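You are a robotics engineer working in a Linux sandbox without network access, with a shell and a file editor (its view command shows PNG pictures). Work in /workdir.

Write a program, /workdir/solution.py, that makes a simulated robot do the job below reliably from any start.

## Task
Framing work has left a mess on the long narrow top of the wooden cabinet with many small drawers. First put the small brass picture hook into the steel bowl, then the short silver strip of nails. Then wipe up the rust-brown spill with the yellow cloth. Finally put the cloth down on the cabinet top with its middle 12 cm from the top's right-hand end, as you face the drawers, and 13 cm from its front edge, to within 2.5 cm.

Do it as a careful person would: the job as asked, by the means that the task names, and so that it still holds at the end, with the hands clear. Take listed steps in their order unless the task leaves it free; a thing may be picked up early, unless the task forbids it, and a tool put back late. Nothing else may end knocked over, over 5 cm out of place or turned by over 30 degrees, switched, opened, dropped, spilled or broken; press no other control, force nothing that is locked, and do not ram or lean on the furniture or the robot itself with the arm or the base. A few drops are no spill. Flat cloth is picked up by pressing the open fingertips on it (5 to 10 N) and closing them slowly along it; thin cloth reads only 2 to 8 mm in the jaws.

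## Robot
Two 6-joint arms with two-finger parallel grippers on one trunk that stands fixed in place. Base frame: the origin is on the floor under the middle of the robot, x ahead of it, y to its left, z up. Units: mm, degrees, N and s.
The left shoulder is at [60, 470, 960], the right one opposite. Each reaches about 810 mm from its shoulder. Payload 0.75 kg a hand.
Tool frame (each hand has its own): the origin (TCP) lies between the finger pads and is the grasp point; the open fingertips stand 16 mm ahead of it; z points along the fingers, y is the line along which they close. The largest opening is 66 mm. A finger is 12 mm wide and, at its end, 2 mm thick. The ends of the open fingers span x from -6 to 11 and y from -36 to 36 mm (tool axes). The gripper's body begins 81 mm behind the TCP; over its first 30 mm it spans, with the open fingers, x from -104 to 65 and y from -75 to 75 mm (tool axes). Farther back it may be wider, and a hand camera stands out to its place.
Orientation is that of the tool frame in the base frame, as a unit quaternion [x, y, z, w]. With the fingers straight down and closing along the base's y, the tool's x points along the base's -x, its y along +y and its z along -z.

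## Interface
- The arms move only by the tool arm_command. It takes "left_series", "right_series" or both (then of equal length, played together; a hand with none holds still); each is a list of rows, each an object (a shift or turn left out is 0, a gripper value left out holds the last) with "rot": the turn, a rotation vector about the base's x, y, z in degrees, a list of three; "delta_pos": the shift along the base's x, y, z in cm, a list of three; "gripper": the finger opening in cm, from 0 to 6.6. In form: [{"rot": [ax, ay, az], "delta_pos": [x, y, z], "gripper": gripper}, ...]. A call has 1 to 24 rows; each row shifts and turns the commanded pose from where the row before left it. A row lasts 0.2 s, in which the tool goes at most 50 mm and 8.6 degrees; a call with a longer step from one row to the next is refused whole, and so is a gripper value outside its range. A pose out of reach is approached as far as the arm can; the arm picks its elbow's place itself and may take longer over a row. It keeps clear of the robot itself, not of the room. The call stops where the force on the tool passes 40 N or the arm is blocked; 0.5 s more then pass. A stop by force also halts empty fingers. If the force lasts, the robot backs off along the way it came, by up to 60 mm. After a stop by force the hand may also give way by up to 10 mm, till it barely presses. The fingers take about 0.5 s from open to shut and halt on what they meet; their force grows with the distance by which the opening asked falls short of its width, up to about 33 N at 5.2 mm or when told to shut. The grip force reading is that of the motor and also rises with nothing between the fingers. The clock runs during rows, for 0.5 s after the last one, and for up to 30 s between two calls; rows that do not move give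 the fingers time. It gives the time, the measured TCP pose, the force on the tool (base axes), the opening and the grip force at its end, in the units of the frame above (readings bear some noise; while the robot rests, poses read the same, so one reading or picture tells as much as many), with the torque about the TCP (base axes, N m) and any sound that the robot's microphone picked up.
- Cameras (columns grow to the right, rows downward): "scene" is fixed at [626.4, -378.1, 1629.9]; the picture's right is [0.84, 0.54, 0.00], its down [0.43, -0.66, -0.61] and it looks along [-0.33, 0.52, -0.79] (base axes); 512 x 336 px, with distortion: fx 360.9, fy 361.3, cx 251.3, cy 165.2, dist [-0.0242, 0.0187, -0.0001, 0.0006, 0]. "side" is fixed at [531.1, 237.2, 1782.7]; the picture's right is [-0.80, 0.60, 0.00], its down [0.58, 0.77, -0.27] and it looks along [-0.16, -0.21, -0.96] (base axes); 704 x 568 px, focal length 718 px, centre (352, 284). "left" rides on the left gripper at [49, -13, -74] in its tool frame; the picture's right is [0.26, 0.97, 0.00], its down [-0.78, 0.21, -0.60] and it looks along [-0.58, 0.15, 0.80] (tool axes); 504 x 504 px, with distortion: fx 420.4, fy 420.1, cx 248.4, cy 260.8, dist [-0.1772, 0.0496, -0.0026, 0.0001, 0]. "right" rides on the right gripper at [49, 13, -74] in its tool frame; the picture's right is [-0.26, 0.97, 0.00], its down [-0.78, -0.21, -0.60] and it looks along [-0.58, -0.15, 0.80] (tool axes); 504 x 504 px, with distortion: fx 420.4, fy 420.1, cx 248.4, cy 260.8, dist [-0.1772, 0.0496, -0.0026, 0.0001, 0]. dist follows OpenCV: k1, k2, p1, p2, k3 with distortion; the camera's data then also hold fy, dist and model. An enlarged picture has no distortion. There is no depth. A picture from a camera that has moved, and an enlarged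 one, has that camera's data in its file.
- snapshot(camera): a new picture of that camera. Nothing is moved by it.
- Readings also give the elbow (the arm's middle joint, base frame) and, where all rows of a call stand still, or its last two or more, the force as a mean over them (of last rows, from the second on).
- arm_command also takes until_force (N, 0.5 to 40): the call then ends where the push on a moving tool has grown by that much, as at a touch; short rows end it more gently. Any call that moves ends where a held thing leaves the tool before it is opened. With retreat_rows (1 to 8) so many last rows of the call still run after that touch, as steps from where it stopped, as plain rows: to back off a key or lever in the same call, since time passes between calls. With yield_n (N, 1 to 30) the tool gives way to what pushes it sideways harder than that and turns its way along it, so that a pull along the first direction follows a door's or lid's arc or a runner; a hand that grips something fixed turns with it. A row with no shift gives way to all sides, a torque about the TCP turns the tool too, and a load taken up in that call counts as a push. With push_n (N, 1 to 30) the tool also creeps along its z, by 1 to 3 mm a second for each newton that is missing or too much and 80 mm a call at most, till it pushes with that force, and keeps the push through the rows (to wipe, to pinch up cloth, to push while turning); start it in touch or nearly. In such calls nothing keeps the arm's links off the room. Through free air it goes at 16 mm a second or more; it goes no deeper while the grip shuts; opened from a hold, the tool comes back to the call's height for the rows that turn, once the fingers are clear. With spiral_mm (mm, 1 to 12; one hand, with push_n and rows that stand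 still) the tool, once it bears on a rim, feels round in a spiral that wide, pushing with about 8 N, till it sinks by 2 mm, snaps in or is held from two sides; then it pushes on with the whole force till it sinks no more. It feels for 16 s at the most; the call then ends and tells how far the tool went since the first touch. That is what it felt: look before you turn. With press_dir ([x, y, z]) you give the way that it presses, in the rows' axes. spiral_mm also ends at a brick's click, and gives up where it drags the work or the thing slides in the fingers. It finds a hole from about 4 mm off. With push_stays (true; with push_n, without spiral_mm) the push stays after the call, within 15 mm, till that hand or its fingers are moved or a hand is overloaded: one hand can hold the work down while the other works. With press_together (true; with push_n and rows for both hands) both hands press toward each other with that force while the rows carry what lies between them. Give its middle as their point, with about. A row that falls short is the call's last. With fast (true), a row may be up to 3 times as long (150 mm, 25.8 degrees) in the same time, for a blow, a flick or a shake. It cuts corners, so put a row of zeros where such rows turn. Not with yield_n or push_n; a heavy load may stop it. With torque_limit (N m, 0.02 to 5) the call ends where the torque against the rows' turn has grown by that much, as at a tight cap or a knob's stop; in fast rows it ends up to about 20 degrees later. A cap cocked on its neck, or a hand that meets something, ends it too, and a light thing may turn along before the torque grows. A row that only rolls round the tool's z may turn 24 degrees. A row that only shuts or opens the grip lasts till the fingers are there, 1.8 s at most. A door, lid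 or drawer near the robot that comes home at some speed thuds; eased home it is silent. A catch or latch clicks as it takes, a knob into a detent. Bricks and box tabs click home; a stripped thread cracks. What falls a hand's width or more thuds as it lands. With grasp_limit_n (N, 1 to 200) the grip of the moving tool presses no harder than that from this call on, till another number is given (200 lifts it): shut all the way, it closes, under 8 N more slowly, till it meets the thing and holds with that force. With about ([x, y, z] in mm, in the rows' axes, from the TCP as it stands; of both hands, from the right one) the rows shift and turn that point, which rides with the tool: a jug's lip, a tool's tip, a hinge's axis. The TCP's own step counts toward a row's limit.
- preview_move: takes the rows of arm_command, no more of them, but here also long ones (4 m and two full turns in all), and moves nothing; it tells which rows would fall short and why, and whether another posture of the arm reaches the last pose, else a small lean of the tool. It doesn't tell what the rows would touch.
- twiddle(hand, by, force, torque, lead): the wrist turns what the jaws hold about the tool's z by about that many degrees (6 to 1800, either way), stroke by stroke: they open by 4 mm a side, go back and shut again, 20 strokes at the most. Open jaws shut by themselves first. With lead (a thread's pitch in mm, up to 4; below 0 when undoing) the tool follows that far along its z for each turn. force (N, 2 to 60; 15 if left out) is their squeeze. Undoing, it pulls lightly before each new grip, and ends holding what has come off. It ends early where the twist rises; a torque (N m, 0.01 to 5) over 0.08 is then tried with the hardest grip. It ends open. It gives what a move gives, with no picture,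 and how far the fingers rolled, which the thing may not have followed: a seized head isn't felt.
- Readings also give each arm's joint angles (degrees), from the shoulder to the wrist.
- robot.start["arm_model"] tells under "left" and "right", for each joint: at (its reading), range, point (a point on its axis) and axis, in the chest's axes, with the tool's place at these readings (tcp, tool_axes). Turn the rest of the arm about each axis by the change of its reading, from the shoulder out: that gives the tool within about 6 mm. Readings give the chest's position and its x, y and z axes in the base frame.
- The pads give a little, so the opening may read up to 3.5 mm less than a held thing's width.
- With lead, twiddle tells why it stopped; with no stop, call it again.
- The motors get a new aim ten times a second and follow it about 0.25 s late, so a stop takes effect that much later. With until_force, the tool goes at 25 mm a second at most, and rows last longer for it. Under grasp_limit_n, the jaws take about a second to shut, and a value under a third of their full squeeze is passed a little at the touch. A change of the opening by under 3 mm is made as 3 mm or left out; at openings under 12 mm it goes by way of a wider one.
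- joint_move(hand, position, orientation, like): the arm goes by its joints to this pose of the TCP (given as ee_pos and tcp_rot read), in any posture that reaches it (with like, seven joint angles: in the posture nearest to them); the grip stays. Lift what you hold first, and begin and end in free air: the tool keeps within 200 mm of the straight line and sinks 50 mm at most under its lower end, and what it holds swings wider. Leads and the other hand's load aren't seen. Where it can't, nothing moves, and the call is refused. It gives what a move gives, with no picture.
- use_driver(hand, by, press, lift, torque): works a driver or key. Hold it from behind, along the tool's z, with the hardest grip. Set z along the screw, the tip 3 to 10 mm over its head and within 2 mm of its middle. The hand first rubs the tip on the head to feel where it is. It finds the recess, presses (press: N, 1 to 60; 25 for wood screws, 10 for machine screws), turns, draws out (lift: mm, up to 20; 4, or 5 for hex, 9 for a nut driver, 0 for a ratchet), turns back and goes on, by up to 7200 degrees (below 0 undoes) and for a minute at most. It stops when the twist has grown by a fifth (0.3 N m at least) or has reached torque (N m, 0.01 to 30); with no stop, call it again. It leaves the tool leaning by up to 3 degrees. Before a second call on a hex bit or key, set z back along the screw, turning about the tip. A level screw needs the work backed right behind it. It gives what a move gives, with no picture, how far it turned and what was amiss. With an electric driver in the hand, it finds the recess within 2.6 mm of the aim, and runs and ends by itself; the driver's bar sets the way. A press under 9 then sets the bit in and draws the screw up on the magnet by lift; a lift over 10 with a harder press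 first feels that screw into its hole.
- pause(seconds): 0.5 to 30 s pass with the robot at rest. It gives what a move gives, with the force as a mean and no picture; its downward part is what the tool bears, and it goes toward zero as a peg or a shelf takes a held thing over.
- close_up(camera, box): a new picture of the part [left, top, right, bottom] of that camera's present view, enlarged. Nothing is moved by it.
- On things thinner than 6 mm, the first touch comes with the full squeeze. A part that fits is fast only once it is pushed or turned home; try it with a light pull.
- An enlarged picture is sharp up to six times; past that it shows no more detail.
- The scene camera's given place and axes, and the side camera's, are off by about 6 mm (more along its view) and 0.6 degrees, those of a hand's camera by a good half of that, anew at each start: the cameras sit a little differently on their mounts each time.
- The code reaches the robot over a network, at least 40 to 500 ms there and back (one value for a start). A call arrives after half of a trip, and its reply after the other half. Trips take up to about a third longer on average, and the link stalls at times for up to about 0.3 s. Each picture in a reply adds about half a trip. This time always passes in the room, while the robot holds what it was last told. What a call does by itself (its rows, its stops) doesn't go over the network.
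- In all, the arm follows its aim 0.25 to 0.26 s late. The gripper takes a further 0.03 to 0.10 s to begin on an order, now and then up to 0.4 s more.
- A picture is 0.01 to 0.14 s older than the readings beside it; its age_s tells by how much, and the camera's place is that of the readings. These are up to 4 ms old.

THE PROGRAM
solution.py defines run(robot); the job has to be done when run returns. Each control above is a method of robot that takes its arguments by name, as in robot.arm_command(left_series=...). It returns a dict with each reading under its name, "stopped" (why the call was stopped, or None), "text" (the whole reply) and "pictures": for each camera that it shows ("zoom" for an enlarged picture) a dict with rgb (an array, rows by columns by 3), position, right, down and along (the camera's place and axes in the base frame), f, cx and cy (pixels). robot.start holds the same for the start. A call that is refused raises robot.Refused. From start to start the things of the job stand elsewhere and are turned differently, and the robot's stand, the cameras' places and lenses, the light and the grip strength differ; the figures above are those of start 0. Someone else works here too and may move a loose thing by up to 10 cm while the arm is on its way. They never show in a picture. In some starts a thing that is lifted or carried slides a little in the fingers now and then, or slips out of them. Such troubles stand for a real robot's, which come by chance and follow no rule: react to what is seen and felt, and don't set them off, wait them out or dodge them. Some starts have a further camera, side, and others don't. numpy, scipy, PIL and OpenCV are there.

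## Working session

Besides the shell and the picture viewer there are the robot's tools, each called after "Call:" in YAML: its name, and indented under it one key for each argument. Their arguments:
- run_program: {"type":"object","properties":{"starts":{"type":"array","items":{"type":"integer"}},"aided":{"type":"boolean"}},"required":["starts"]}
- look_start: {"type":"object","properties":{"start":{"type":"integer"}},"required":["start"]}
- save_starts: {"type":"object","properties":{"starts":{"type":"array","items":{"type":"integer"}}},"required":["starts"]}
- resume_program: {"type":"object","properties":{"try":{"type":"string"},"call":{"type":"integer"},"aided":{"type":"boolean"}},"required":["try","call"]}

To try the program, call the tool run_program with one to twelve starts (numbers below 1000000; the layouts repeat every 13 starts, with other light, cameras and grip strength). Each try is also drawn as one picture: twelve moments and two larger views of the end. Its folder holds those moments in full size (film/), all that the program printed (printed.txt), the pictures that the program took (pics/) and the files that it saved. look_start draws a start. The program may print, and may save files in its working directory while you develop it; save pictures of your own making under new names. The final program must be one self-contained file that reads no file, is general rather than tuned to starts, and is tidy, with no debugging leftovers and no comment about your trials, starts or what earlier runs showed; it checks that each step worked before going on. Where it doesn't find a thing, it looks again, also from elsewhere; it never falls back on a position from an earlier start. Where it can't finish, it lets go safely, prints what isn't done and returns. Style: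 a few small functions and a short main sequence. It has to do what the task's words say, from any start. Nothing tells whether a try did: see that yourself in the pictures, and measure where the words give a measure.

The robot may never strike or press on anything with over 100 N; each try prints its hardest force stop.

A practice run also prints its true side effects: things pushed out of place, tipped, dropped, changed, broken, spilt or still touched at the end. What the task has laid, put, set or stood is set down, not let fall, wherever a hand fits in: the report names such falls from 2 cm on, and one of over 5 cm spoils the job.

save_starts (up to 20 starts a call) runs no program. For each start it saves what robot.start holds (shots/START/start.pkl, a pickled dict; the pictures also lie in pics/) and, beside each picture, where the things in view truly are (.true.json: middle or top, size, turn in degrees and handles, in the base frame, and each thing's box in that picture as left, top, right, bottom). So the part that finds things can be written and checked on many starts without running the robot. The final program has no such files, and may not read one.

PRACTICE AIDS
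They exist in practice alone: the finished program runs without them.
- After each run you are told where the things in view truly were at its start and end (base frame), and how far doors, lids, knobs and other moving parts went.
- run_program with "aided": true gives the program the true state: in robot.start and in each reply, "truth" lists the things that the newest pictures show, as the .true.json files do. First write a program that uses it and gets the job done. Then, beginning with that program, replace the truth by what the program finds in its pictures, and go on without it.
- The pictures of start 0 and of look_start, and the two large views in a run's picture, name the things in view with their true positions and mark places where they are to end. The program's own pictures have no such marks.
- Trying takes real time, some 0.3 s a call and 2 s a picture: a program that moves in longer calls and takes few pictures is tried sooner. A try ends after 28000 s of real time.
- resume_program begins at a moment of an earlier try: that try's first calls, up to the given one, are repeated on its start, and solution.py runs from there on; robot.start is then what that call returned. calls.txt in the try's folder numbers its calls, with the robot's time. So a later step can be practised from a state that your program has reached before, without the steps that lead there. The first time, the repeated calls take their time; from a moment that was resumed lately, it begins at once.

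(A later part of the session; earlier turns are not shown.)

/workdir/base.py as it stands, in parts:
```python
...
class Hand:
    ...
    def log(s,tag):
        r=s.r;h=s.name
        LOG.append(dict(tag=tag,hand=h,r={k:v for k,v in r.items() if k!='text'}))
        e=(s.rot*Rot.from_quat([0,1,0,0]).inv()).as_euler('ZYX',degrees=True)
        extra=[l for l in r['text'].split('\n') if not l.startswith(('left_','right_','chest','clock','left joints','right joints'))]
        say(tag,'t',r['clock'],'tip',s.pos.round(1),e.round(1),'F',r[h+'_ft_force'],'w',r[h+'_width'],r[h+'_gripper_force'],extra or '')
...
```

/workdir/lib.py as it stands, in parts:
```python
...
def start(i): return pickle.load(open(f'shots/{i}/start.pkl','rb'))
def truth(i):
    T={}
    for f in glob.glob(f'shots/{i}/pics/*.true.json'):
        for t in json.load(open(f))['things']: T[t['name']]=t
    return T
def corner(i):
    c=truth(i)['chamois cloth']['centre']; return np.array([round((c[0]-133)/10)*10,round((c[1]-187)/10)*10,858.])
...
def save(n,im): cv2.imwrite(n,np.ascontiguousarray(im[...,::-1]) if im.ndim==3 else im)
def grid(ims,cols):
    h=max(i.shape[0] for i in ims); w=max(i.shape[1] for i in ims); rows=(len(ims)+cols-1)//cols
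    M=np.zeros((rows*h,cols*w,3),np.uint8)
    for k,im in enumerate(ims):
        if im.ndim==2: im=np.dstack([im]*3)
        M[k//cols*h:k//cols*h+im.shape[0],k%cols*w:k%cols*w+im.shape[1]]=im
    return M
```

```bash
cd /workdir && cat gt.py kin.py show.py && ls runs shots/0 shots/0/pics && python3 -c "
import json
print(json.dumps(json.load(open([__import__('glob').glob('shots/0/pics/*scene*.true.json')][0][0])),indent=0)[:3000])"
```

```text
from lib import *
from scipy.optimize import least_squares
from scipy.spatial import cKDTree
import sys
def chroma(rgb,blur=1):
    f=cv2.GaussianBlur(rgb.astype(np.float32),(0,0),blur)+2
    l=np.log(f); return np.dstack([l[...,0]-l[...,1],l[...,1]-l[...,2],l[...,1]])
def rays(p,uv):
    K=np.array([[p['f'],0,p['cx']],[0,p.get('fy',p['f']),p['cy']],[0,0,1]])
    d=p.get('dist'); d=None if d is None else np.array(d,float)
    n=cv2.undistortPointsIter(np.array(uv,np.float64).reshape(-1,1,2),K,d,None,None,(3,30,1e-6)).reshape(-1,2)
    return np.c_[n,np.ones(len(n))]
def hit(d,R,C,z=858):
    w=d@R; return C+w*((z-C[2])/np.minimum(w[:,2],-0.05))[:,None]
def woodcol(p,c0):
    X=np.array([[c0[0]+x,c0[1]+y,858] for x in range(20,250,10) for y in range(20,900,10)],float)
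    X=X[~((abs(X[:,0]-c0[0]-133)<95)&(abs(X[:,1]-c0[1]-187)<95))]
    cc=(X-p['position'])@axes(p).T; X=X[(cc[:,2]>0)&(np.hypot(cc[:,0],cc[:,1])<cc[:,2])]
    uv=project(p,X).round().astype(int); h,w=p['rgb'].shape[:2]; uv=uv[(uv[:,0]>=0)&(uv[:,0]<w)&(uv[:,1]>=0)&(uv[:,1]<h)]
    v=chroma(p['rgb'])[uv[:,1],uv[:,0]]; return np.median(v[v[:,2]>4.2],0)
def outline(m,bad,minarea=150):
    m=cv2.morphologyEx(m.astype(np.uint8),cv2.MORPH_OPEN,np.ones((5,5),np.uint8))
    m=cv2.resize(cv2.GaussianBlur(m.astype(np.float32),(0,0),1),None,fx=4,fy=4,interpolation=cv2.INTER_LINEAR)>0.5
    cs=cv2.findContours(m.astype(np.uint8),cv2.RETR_EXTERNAL,cv2.CHAIN_APPROX_NONE)[0]
    cs=[c for c in cs if cv2.contourArea(c)>minarea*16]
    if not cs: return np.zeros((0,2))
    P=(np.concatenate(cs)[::8,0]+0.5)/4-0.5; q=P.round().astype(int).clip(0,np.array(bad.shape[::-1])-1)
    return P[~bad[q[:,1],q[:,0]]]
def feats(p,c0,hand=True):
    c=chroma(p['rgb']); d=c-woodcol(p,c0); a,b,l=d[...,0],d[...,1],d[...,2]
    bad=np.zeros(a.shape,np.uint8); bad[:2]=bad[-2:]=1; bad[:,:2]=bad[:,-2:]=1
    if hand: bad|=cv2.morphologyEx((c[...,2]<3.7).astype(np.uint8),cv2.MORPH_OPEN,np.ones((15,15),np.uint8))&FING
    bad=cv2.dilate(bad,np.ones((13,13),np.uint8))>0
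    cloth=(a<-0.065)&(b>-0.08)&(b<0.25)&(l>-0.5)
    spill=(a>-0.05)&(b<-0.09)&(l<-0.3)&(l>-1)
    top=((a>-0.1)|cloth)&(b>-0.17)&(l>-0.45)
    return dict(cloth=outline(cloth,bad,800),spill=outline(spill,bad),top=outline(top,bad,8000))
FING=np.ones((504,504),np.uint8); FING[:100]=0
def fit(p,F,M,c0,x0=np.zeros(6),prior=(30,30,30,10,10,10),origin=None):
    R0=axes(p);C0=np.array(p['position'],float); O=C0 if origin is None else origin
    D={k:rays(p,v) for k,v in F.items() if len(v) and k in M}
    def ps(x):
        E=Rot.from_rotvec(x[3:],degrees=True).as_matrix(); return R0@E.T, O+E@(C0-O)+x[:3]
    x=x0.copy()
    for gate in (40,30,20,14,10,7,5,4,3,3):
        R,C=ps(x); sel=[]
        for k,d in D.items():
            X=hit(d,R,C); dist,j=M[k][0].query(X[:,:2]); rng=np.linalg.norm(X-C,axis=1); ok=(dist<gate*np.maximum(1,rng/300))&(rng<700+400*(origin is None))
            sel.append((d[ok],M[k][1][j[ok]],M[k][2][j[ok]],(rng[ok]**1.5/(C[2]-858)**.5)/p['f']))
        d,Q,N,s=[np.concatenate(z) for z in zip(*sel)]
        def res(x):
            R,C=ps(x); return np.r_[((hit(d,R,C)[:,:2]-Q)*N).sum(1)/s,x/np.array(prior)*3]
        o=least_squares(res,x,loss='soft_l1',f_scale=1.0); x=o.x
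    cov=np.linalg.inv(o.jac.T@o.jac)
    return x,ps(x),np.median(abs(o.fun)),np.sqrt(np.diag(cov))*3
def curve(P,closed=True):
    from scipy.ndimage import gaussian_filter1d as g
    P=g(P,1.5,axis=0,mode='wrap' if closed else 'nearest'); T=np.gradient(P,axis=0); T/=np.linalg.norm(T,axis=1)[:,None]+1e-9
    return P,np.c_[T[:,1],-T[:,0]]
def model(parts):
    P=np.concatenate([p for p,n in parts]); return cKDTree(P),P,np.concatenate([n for p,n in parts])
def topmodel(c):
    t=np.arange(0,1400.); u=np.arange(0,260.)
    return model([curve(np.c_[c[0]+0*t,c[1]+t],False),curve(np.c_[c[0]+260+0*t,c[1]+t],False),curve(np.c_[c[0]+u,c[1]+0*u],False)])
def build(i):
    c=corner(i); p=start(i)['pictures']['side']; F=feats(p,c,False); M={'top':topmodel(c)}
    x,(R,C),e,sd=fit(p,F,M,c,prior=(6,6,10,.6,.6,.6)); out={}
    for k,ctr,rad in (('cloth',(133,187),130),('spill',(160,380),60)):
        X=hit(rays(p,F[k]),R,C)[:,:2]-c[:2]; out[k]=X[np.linalg.norm(X-ctr,axis=1)<rad]
    return out
if __name__=='__main__':
    B={i:build(i) for i in (0,2,3,8,10,12)}
    for i,b in B.items(): print(i,[(k,len(v),v.min(0).round(1),v.max(0).round(1)) for k,v in b.items()])
    pickle.dump(B,open('curves.pkl','wb'))
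from lib import *
from scipy.optimize import least_squares
def fk(m,q):
    R=np.eye(3); t=np.zeros(3)
    for a,p,q0,qq in zip(m['axis'],m['point'],m['at'],q):
        Rj=Rot.from_rotvec(np.array(a)*(qq-q0),degrees=True).as_matrix(); p=np.array(p)
        t=t+R@(p-Rj@p); R=R@Rj
    return R@np.array(m['tcp'])+t+[0,0,960], R@np.array(m['tool_axes']).T
def ik(m,p,R,q):
    def res(x):
        pp,RR=fk(m,x); return np.r_[pp-p,Rot.from_matrix(RR@R.T).as_rotvec()*200,x[2]]
    return least_squares(res,np.array(q,float)).x
if __name__=='__main__':
  np.set_printoptions(precision=1,suppress=True,linewidth=200)
  for i in (0,7):
    L=pickle.load(open(f'runs/003_start{i}/log.pkl','rb')); s=L[0]['r']; last={h:np.array(s[h+'_joint angles']) for h in('left','right')}
    for e in L:
        if e['tag']=='go':
            h=e['hand']; m=s['arm_model'][h]; q=np.array(e['r'][h+'_joint angles']); qc=ik(m,e['cp'],Rot.from_quat(e['cr']).as_matrix(),q)
            k=[0,1,3,4,5,6]
            print(h[0],'dq',(q-last[h])[k].round().astype(int),'lag',(q-qc)[k],'fkerr',np.linalg.norm(fk(m,q)[0]-e['r'][h+'_ee_pos']).round(1)); last[h]=q
from lib import *
import sys
d=sys.argv[1]; cols=int(sys.argv[2]); w=int(sys.argv[3]); sel=list(map(int,sys.argv[4:]))
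P=[e['pic']['rgb'] for e in pickle.load(open(d+'/log.pkl','rb')) if 'pic' in e]
ims=[]
for k,im in enumerate(P):
    if sel and k not in sel: continue
    s=w/im.shape[1]; im=cv2.resize(im,None,fx=s,fy=s,interpolation=cv2.INTER_AREA); cv2.putText(im,str(k),(5,20),0,0.6,(0,255,0),2); ims.append(im)
save('v/a.png',grid(ims,cols))
runs:
002_start0
003_start0
003_start12
003_start3
003_start7
004_start0
005_start1
006_start7
007_start12

shots/0:
pics
start.pkl

shots/0/pics:
000_left.json
000_left.png
000_left.true.json
000_right.json
000_right.png
000_right.true.json
000_scene.json
000_scene.png
000_scene.true.json
000_side.json
000_side.png
000_side.true.json
{
"time_s": 0.0,
"things": [
{
"name": "picture hook",
"centre": [
386.0,
118.0,
865.0
],
"size": [
40.0,
14.0,
14.0
],
"yaw": -131.0,
"tilt": 0,
"foot_top_z": [
858.0,
872.0
],
"box": [
266,
179,
282,
186
]
},
{
"name": "weighing bowl",
"centre": [
523.0,
264.0,
888.0
],
"size": [
120.0,
114.0,
60.0
],
"yaw": -70.0,
"tilt": 0,
"foot_top_z": [
858.0,
918.0
],
"box": [
325,
136,
374,
183
]
},
{
"name": "nail strip",
"centre": [
441.0,
110.0,
863.0
],
"size": [
60.0,
12.0,
10.0
],
"yaw": 78.0,
"tilt": 0,
"foot_top_z": [
858.0,
868.0
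],
"box": [
282,
185,
300,
202
]
},
{
"name": "chamois cloth",
"centre": [
493.0,
-123.0,
859.0
],
"corners": [
[
572.0,
-46.0,
859.0
],
[
415.0,
-40.0,
864.0
],
[
410.0,
-196.0,
859.0
],
[
567.0,
-204.0,
860.0
]
],
"top_z": 864.0,
"own_corners": [
[
415.0,
-40.0,
864.0
],
[
410.0,
-196.0,
859.0
],
[
567.0,
-204.0,
860.0
],
[
572.0,
-46.0,
859.0
]
],
"lies_open": 1.0,
"box": [
211,
232,
309,
331
]
},
{
"name": "glaze library top",
"top": [
490.0,
500.0,
858.0
],
"size": [
1580.0,
220.0
],
"yaw": -90.0
},
{
"name": "deep teal drawer",
"centre": [
447.0,
105.0,
780.0
],
"handles": [
[
342.0,
105.0,
778.0
]
],
"moves": "slides",
"axis": [
-1.0,
0.0,
0.0
],
"now": 0.0,
"shut_open": [
0.0,
172.0
]
},
{
"name": "deep black drawer",
"centre": [
447.0,
263.0,
780.0
],
"handles": [
[
342.0,
263.0,
778.0
]
],
"moves": "slides",
"axis": [
-1.0,
0.0,
0.0
],
"now": 0.0,
"shut_open": [
0.0,
172.0
]
},
{
"name": "deep cream drawer",
"centre": [
447.0,
-53.0,
780.0
],
"handles": [
[
342.0,
-53.0,
778.0
]
],
"moves": "slides",
"axis": [
-1.0,
0.0,
0.0
],
"now": 0.0,
"shut_open": [
0.0,
172.0
]
},
{
"name": "deep grey drawer",
"centre": [
447.0,
-211.0,
780.0
],
"handles": [
[
342.0,
-211.0,
778.0
]
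],
"moves": "slides",
"axis": [
-1.0,
0.0,
0.0
],
"now": 0.0,
"shut_open": [
0.0,
172.0
]
},
{
"name": "deep red drawer",
"centre": [
447.0,
421.0,
780.0
],
"handles": [
[
342.0,
421.0,
778.0
]
],
"moves": "slides",
"axis": [
-1.0,
0.0,
0.0
],
"now": 0.0,
"shut_open": [
0.0,
172.0
]
},
{
"name": "mid teal drawer",
"centre": [
447.0,
105.0,
687.0
],
"handles": [
[
342.0,
105.0,
685.0
]
],
"moves": "slides",
"axis": [
-1.0,
0.0,
0.0
],
"now": 0.0,
"shut_open": [
0.0,
172.0
]
}
]
}
```

View /workdir/start0/pics/000_scene.png

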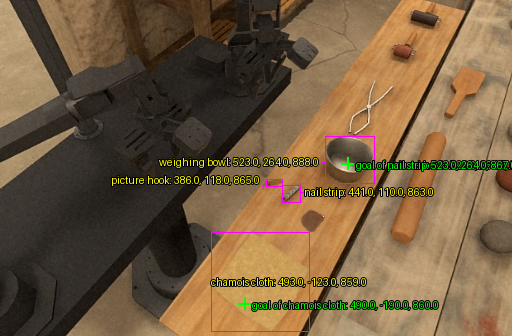

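```bash
cd /workdir && python3 -c "
from lib import *
ims=[cv2.resize(start(i)['pictures']['scene']['rgb'],None,fx=0.9,fy=0.9) for i in range(13)]
save('v/a.png',grid(ims,4))
ims=[cv2.resize(start(i)['pictures']['side']['rgb'],None,fx=0.6,fy=0.6) for i in range(13)]
save('v/b.png',grid(ims,4))
for i in range(13):
    T=truth(i); s=start(i)
    print(i,corner(i)[:2],[(k[:4],T[k]['centre'][:2],T[k]['yaw']) for k in ('picture hook','nail strip','weighing bowl') if k in T], s['left_ee_pos'], s['right_ee_pos'],s['pictures']['scene']['position'],s['pictures']['side']['position'])
"
```

```text
0 [ 360. -310.] [('pict', [386.0, 118.0], -131.0), ('nail', [441.0, 110.0], 78.0), ('weig', [523.0, 264.0], -70.0)] [308.2, 175.7, 1104.9] [266.5, -114.9, 1104.5] [ 626.4 -378.1 1629.9] [ 531.1  237.2 1782.7]
1 [ 410. -310.] [('pict', [473.0, 122.0], 140.0), ('nail', [423.0, 54.0], -111.0), ('weig', [577.0, 275.0], 91.0)] [310.5, 736.1, 1095.4] [281.7, -69.3, 1127.1] [1227.  1003.1 1725.1] [ 696.2   41.5 1922. ]
2 [ 360. -310.] [('pict', [417.0, 108.0], 178.0), ('nail', [460.0, 9.0], -180.0), ('weig', [431.0, 312.0], 93.0)] [306.4, 178.9, 1104.9] [280.4, -74.8, 1104.2] [ 817.4 -258.8 1571.8] [ 579.5  254.3 1775.9]
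3 [ 410. -310.] [('pict', [465.0, 173.0], 0.0), ('nail', [481.0, 12.0], -57.0), ('weig', [476.0, 282.0], -44.0)] [313.6, 165.7, 1104.2] [282.0, -68.3, 1104.3] [ 470.1 -381.  1676. ] [ 685.   368.5 2099. ]
4 [ 360. -360.] [('pict', [435.0, 77.0], 149.0), ('nail', [403.0, 9.0], -156.0), ('weig', [469.0, 208.0], -136.0)] [268.5, 110.1, 1104.4] [264.0, -120.1, 1104.9] [ 917.9  -40.8 1575.5] [ 328.1  -91.3 1816.5]
5 [ 360. -310.] [('pict', [380.0, 231.0], 40.0), ('nail', [386.0, -9.0], 50.0), ('weig', [533.0, 204.0], -17.0)] [269.2, 107.8, 1104.6] [267.7, -110.8, 1104.8] [ 952.3  150.9 1515.3] [ 511.5 -210.7 1752.7]
6 [ 410. -360.] [('pict', [427.0, 187.0], 27.0), ('nail', [452.0, -72.0], -22.0), ('weig', [559.0, 206.0], 121.0)] [268.3, 110.9, 1105.0] [307.0, -176.7, 1104.5] [1036.3  221.  1447.1] [ 217.8  183.1 1778.1]
7 [ 360. -360.] [('pict', [394.0, 68.0], -129.0), ('nail', [444.0, -68.0], -5.0), ('weig', [442.0, 223.0], -142.0)] [281.6, 71.7, 1104.1] [262.6, -123.2, 1134.3] [ 665.8 -530.3 1491.4] [ 498.6  286.9 1779.7]
8 [ 410. -310.] [('pict', [510.0, 176.0], 100.0), ('nail', [456.0, 32.0], 125.0), ('weig', [520.0, 287.0], -111.0)] [307.3, 739.6, 1091.8] [276.3, -87.7, 1104.3] [1015.9  386.1 1752.8] [ 361.4  122.6 1982.4]
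9 [ 410. -360.] [('pict', [431.0, 102.0], 17.0), ('nail', [444.0, 34.0], -59.0), ('weig', [587.0, 189.0], 48.0)] [259.0, 130.7, 1104.8] [267.3, -113.2, 1104.3] [ 983.9  229.4 1513.1] [ 526.8 -126.  1787.5]
10 [ 360. -360.] [('pict', [412.0, 87.0], 5.0), ('nail', [385.0, 16.0], 99.0), ('weig', [487.0, 209.0], -18.0)] [266.8, 114.6, 1104.0] [260.7, -128.1, 1104.7] [ 715.3  505.1 1523.9] [ 363.4   76.4 1821. ]
11 [ 360. -360.] [('pict', [451.0, 78.0], 65.0), ('nail', [386.0, 107.0], -125.0), ('weig', [433.0, 255.0], -166.0)] [273.3, 97.7, 1104.3] [270.0, -106.3, 1103.8] [ 994.6  209.4 1440.4] [ 295.5  -55.4 1838.1]
12 [ 360. -360.] [('pict', [425.0, -36.0], 146.0), ('nail', [400.0, 25.0], 17.0), ('weig', [416.0, 211.0], -179.0)] [264.5, 119.9, 1135.4] [261.9, -124.6, 1104.7] [ 990.    48.7 1459.6] [ 496.5 -208.7 1774.9]
```

View /workdir/v/a.png

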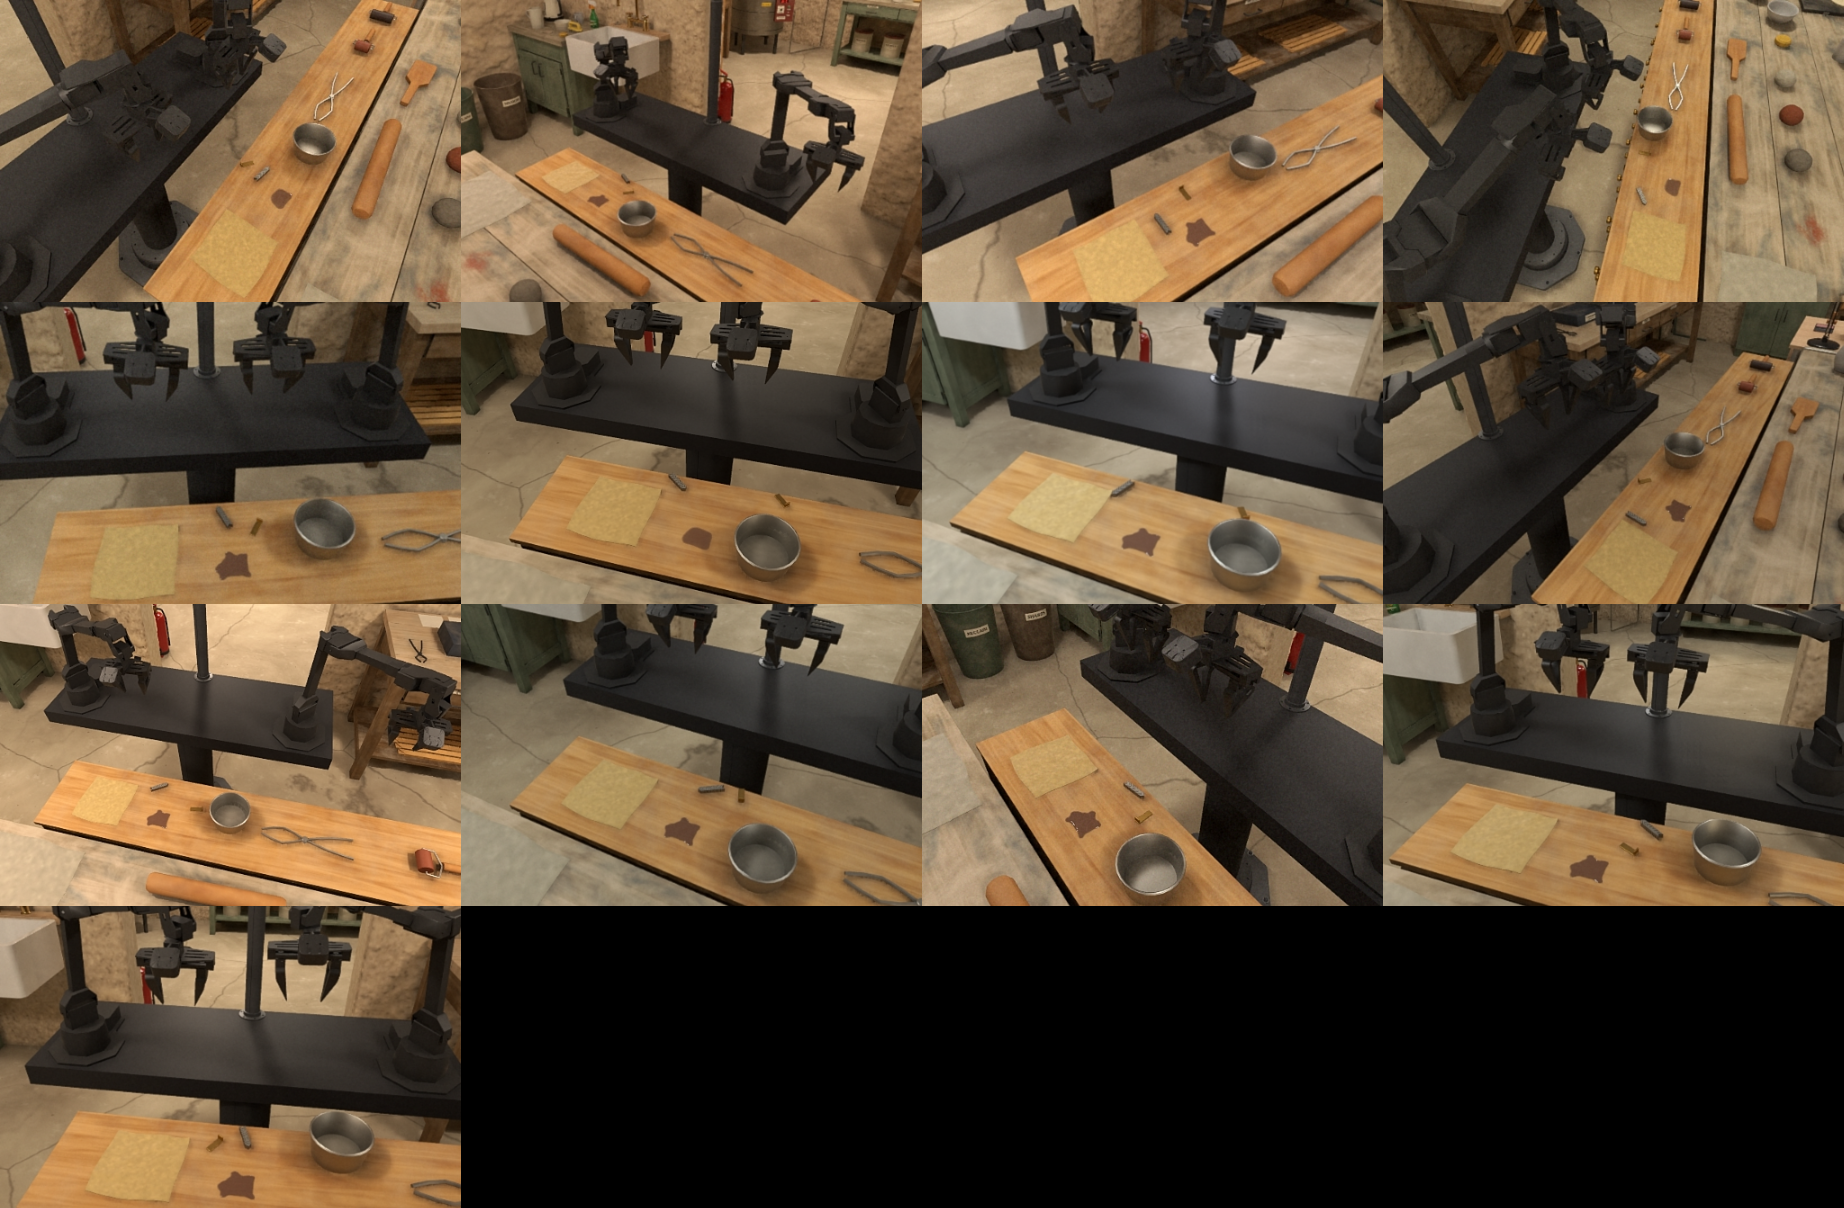

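View /workdir/v/b.png

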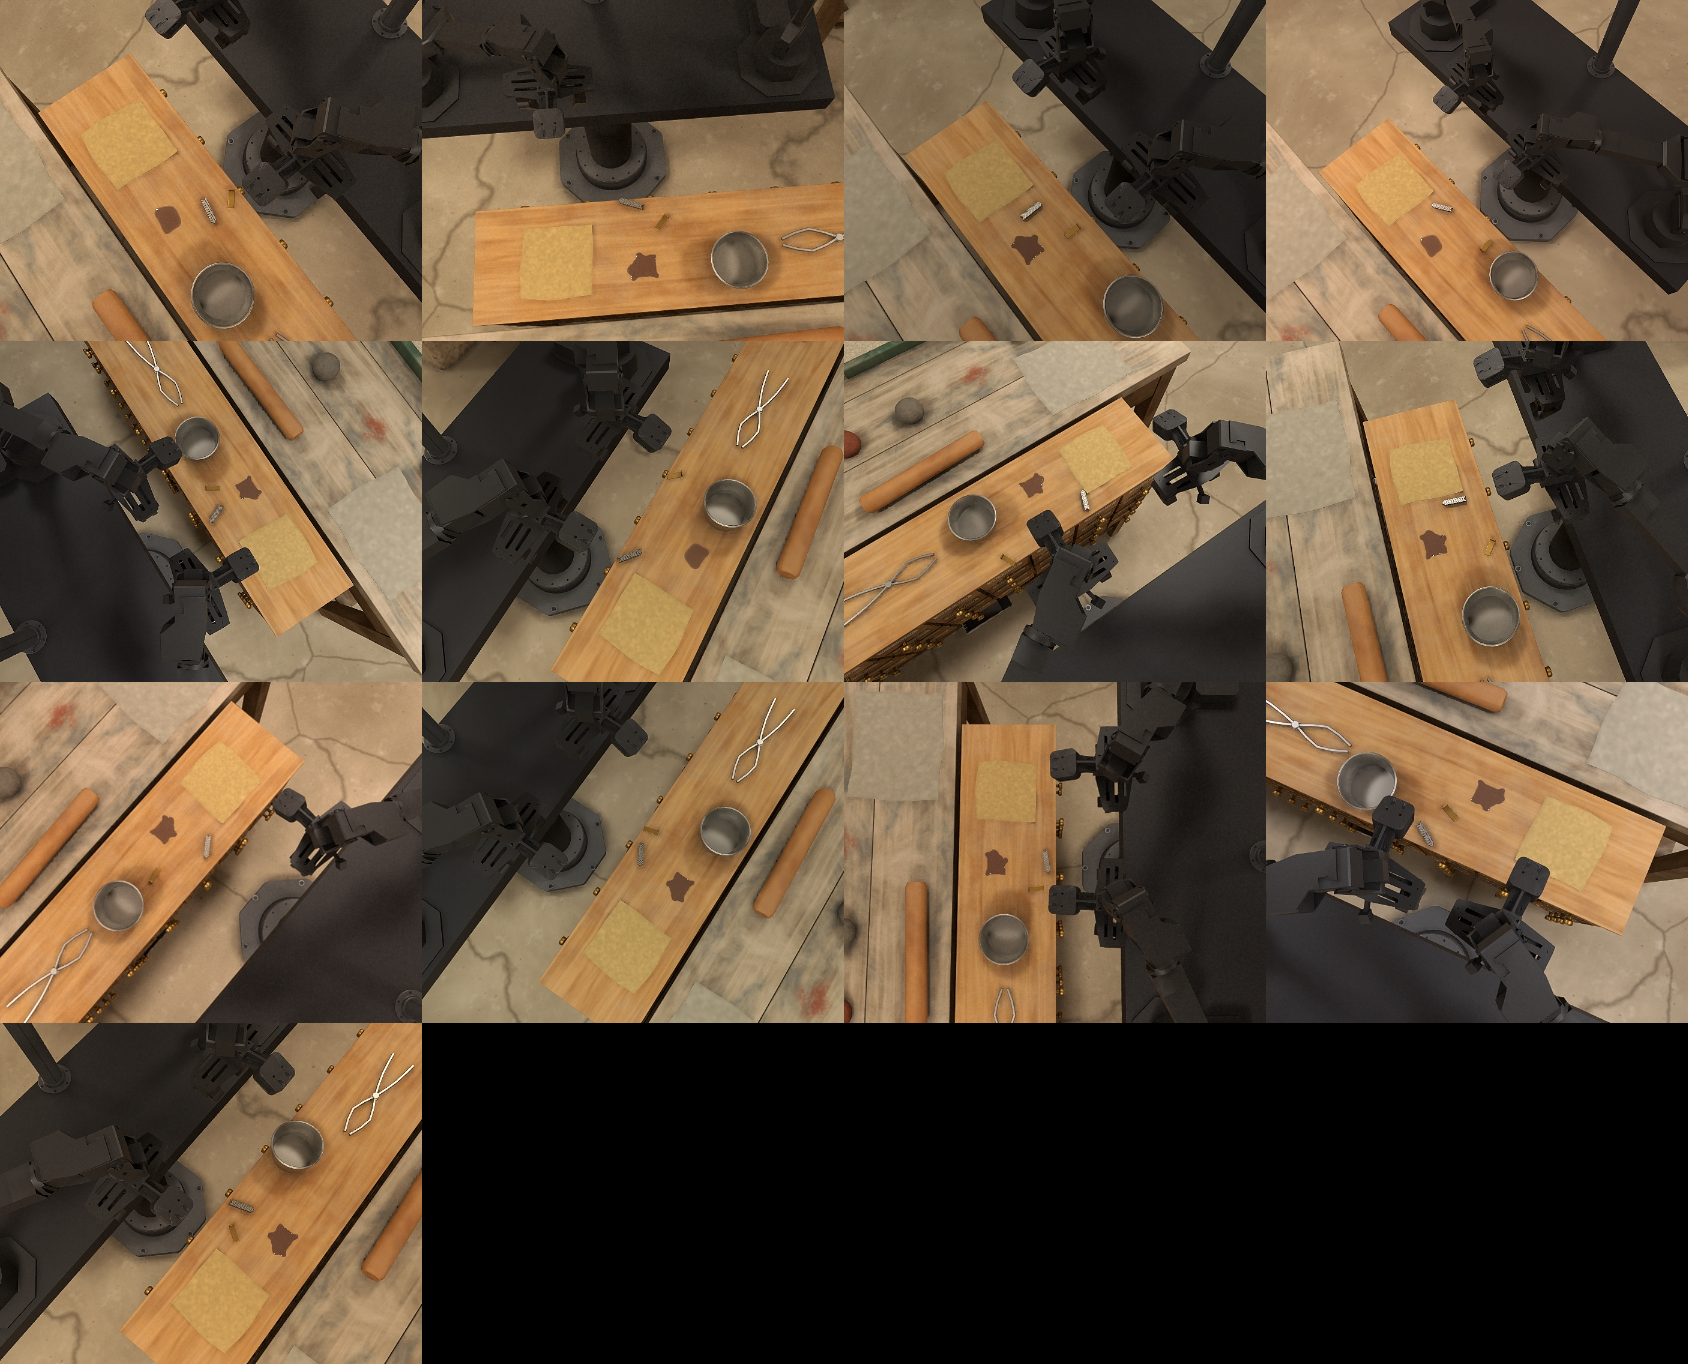

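```bash
cd /workdir && python3 -c "
import pickle,glob
for d in sorted(glob.glob('runs/*')):
    try: L=pickle.load(open(d+'/log.pkl','rb'))
    except Exception as e: print(d,e); continue
    P=[e for e in L if 'pic' in e]
    print(d,len(P),[(k,e.get('cam',e.get('hand'))[0],int(e['r'][e['hand']+'_ee_pos'][2]),int(e['r'][e['hand']+'_width'])) for k,e in enumerate(P)])
"; python3 show.py runs/006_start7 5 360
```

```text
runs/002_start0 0 []
runs/003_start0 21 [(0, 's', 1101, 66), (1, 's', 1101, 66), (2, 's', 1101, 66), (3, 'l', 1080, 66), (4, 'l', 999, 66), (5, 'l', 950, 66), (6, 'l', 949, 66), (7, 'l', 943, 66), (8, 'l', 946, 66), (9, 'l', 936, 66), (10, 'l', 983, 66), (11, 'l', 1098, 66), (12, 'r', 1080, 66), (13, 'r', 1001, 66), (14, 'r', 929, 66), (15, 'r', 914, 66), (16, 'r', 915, 66), (17, 'r', 935, 66), (18, 'r', 949, 66), (19, 'r', 948, 66), (20, 'r', 1035, 66)]
runs/003_start12 21 [(0, 's', 1100, 66), (1, 's', 1100, 66), (2, 's', 1100, 66), (3, 'l', 1082, 66), (4, 'l', 1001, 66), (5, 'l', 950, 66), (6, 'l', 950, 66), (7, 'l', 940, 66), (8, 'l', 947, 66), (9, 'l', 936, 66), (10, 'l', 983, 66), (11, 'l', 1099, 66), (12, 'r', 1081, 66), (13, 'r', 1001, 66), (14, 'r', 929, 66), (15, 'r', 913, 66), (16, 'r', 914, 66), (17, 'r', 936, 66), (18, 'r', 949, 66), (19, 'r', 948, 66), (20, 'r', 1036, 66)]
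runs/003_start3 21 [(0, 's', 1101, 65), (1, 's', 1101, 65), (2, 's', 1101, 65), (3, 'l', 1080, 65), (4, 'l', 1000, 65), (5, 'l', 950, 65), (6, 'l', 950, 65), (7, 'l', 942, 65), (8, 'l', 946, 65), (9, 'l', 935, 65), (10, 'l', 981, 65), (11, 'l', 1099, 65), (12, 'r', 1084, 65), (13, 'r', 1004, 65), (14, 'r', 932, 65), (15, 'r', 915, 65), (16, 'r', 915, 65), (17, 'r', 939, 65), (18, 'r', 952, 65), (19, 'r', 952, 65), (20, 'r', 1037, 65)]
runs/003_start7 21 [(0, 's', 1102, 66), (1, 's', 1102, 66), (2, 's', 1102, 66), (3, 'l', 1083, 66), (4, 'l', 1003, 66), (5, 'l', 951, 66), (6, 'l', 951, 66), (7, 'l', 940, 66), (8, 'l', 949, 66), (9, 'l', 937, 66), (10, 'l', 982, 66), (11, 'l', 1101, 66), (12, 'r', 1081, 66), (13, 'r', 1003, 66), (14, 'r', 930, 66), (15, 'r', 911, 66), (16, 'r', 913, 66), (17, 'r', 935, 66), (18, 'r', 949, 66), (19, 'r', 949, 66), (20, 'r', 1040, 66)]
runs/004_start0 14 [(0, 'r', 878, 66), (1, 's', 878, 66), (2, 'r', 878, 2), (3, 's', 878, 2), (4, 'r', 878, 2), (5, 's', 878, 2), (6, 's', 890, 2), (7, 's', 878, 2), (8, 'r', 878, 2), (9, 's', 878, 2), (10, 'r', 878, 2), (11, 's', 878, 2), (12, 'r', 987, 2), (13, 's', 987, 2)]
runs/005_start1 10 [(0, 's', 1127, 65), (1, 's', 881, 2), (2, 's', 881, 2), (3, 's', 881, 2), (4, 's', 881, 2), (5, 's', 880, 2), (6, 's', 880, 65), (7, 's', 1117, 65), (8, 'r', 1117, 65), (9, 's', 1117, 65)]
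runs/006_start7 19 [(0, 'l', 901, 29), (1, 's', 875, 29), (2, 'l', 875, 12), (3, 'l', 935, 12), (4, 'l', 889, 30), (5, 'l', 875, 12), (6, 'l', 946, 12), (7, 'l', 976, 12), (8, 's', 901, 12), (9, 'l', 997, 25), (10, 'l', 903, 29), (11, 'l', 879, 11), (12, 'l', 917, 11), (13, 'l', 910, 44), (14, 'l', 886, 10), (15, 'l', 912, 10), (16, 'l', 979, 10), (17, 's', 902, 10), (18, 'l', 998, 25)]
runs/007_start12 11 [(0, 's', 1016, 30), (1, 'l', 1016, 30), (2, 's', 1017, 30), (3, 'l', 1017, 30), (4, 'l', 921, 66), (5, 'l', 924, 50), (6, 'l', 925, 40), (7, 'l', 925, 30), (8, 'l', 925, 20), (9, 'l', 926, 12), (10, 'l', 925, 0)]
```

View /workdir/v/a.png

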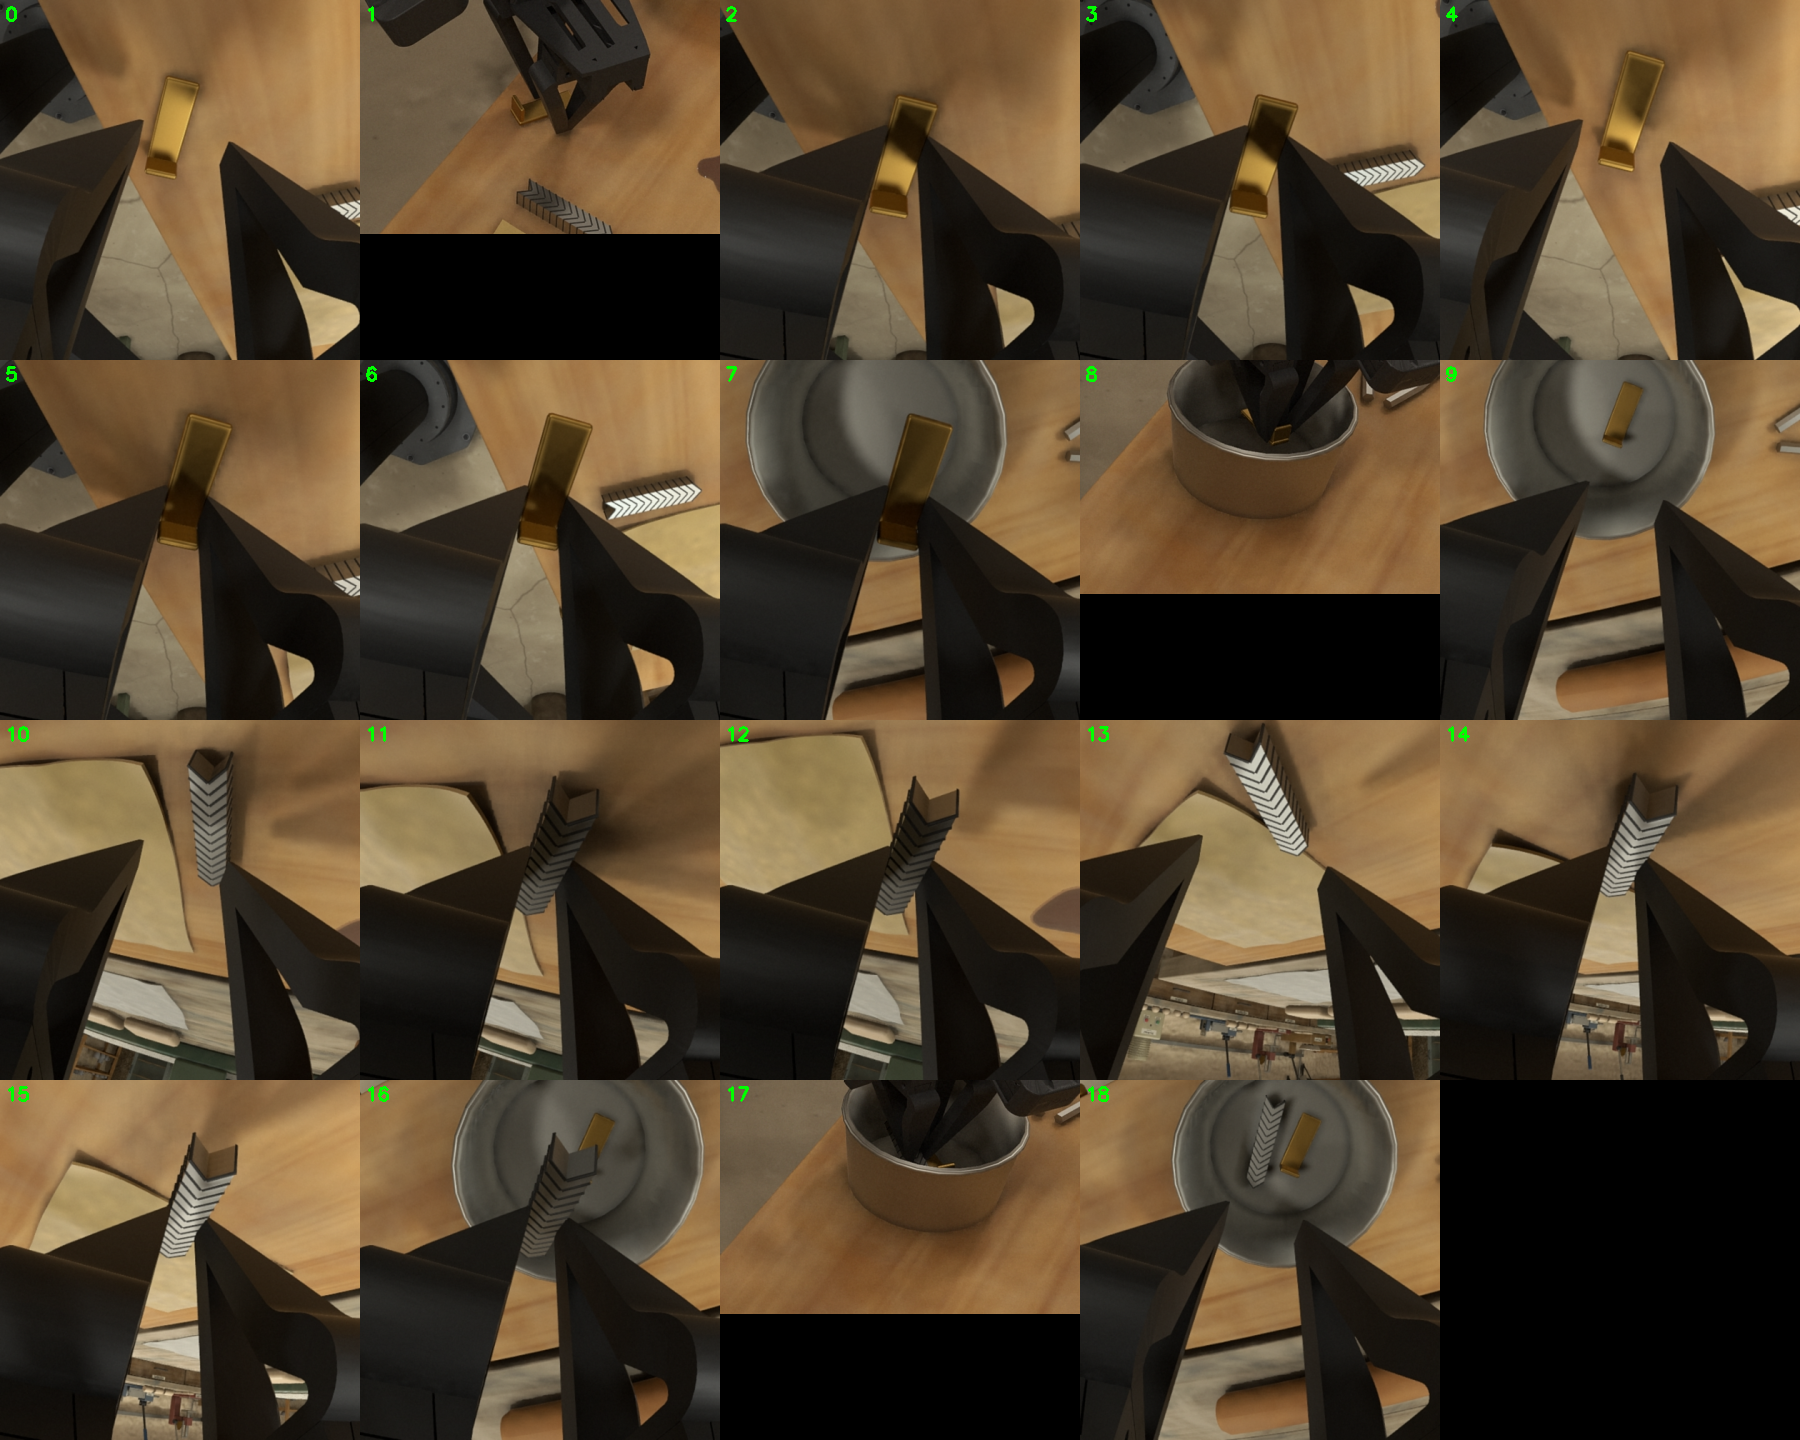

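```bash
cd /workdir && python3 -c "
from lib import *
ims=[cv2.resize(start(i)['pictures'][h]['rgb'],None,fx=0.6,fy=0.6) for h in ('left','right') for i in (0,3,4,5,6,7,8,9,10,11,12,2)]
save('v/a.png',grid(ims,6))
"
```

```text
(no output)
```

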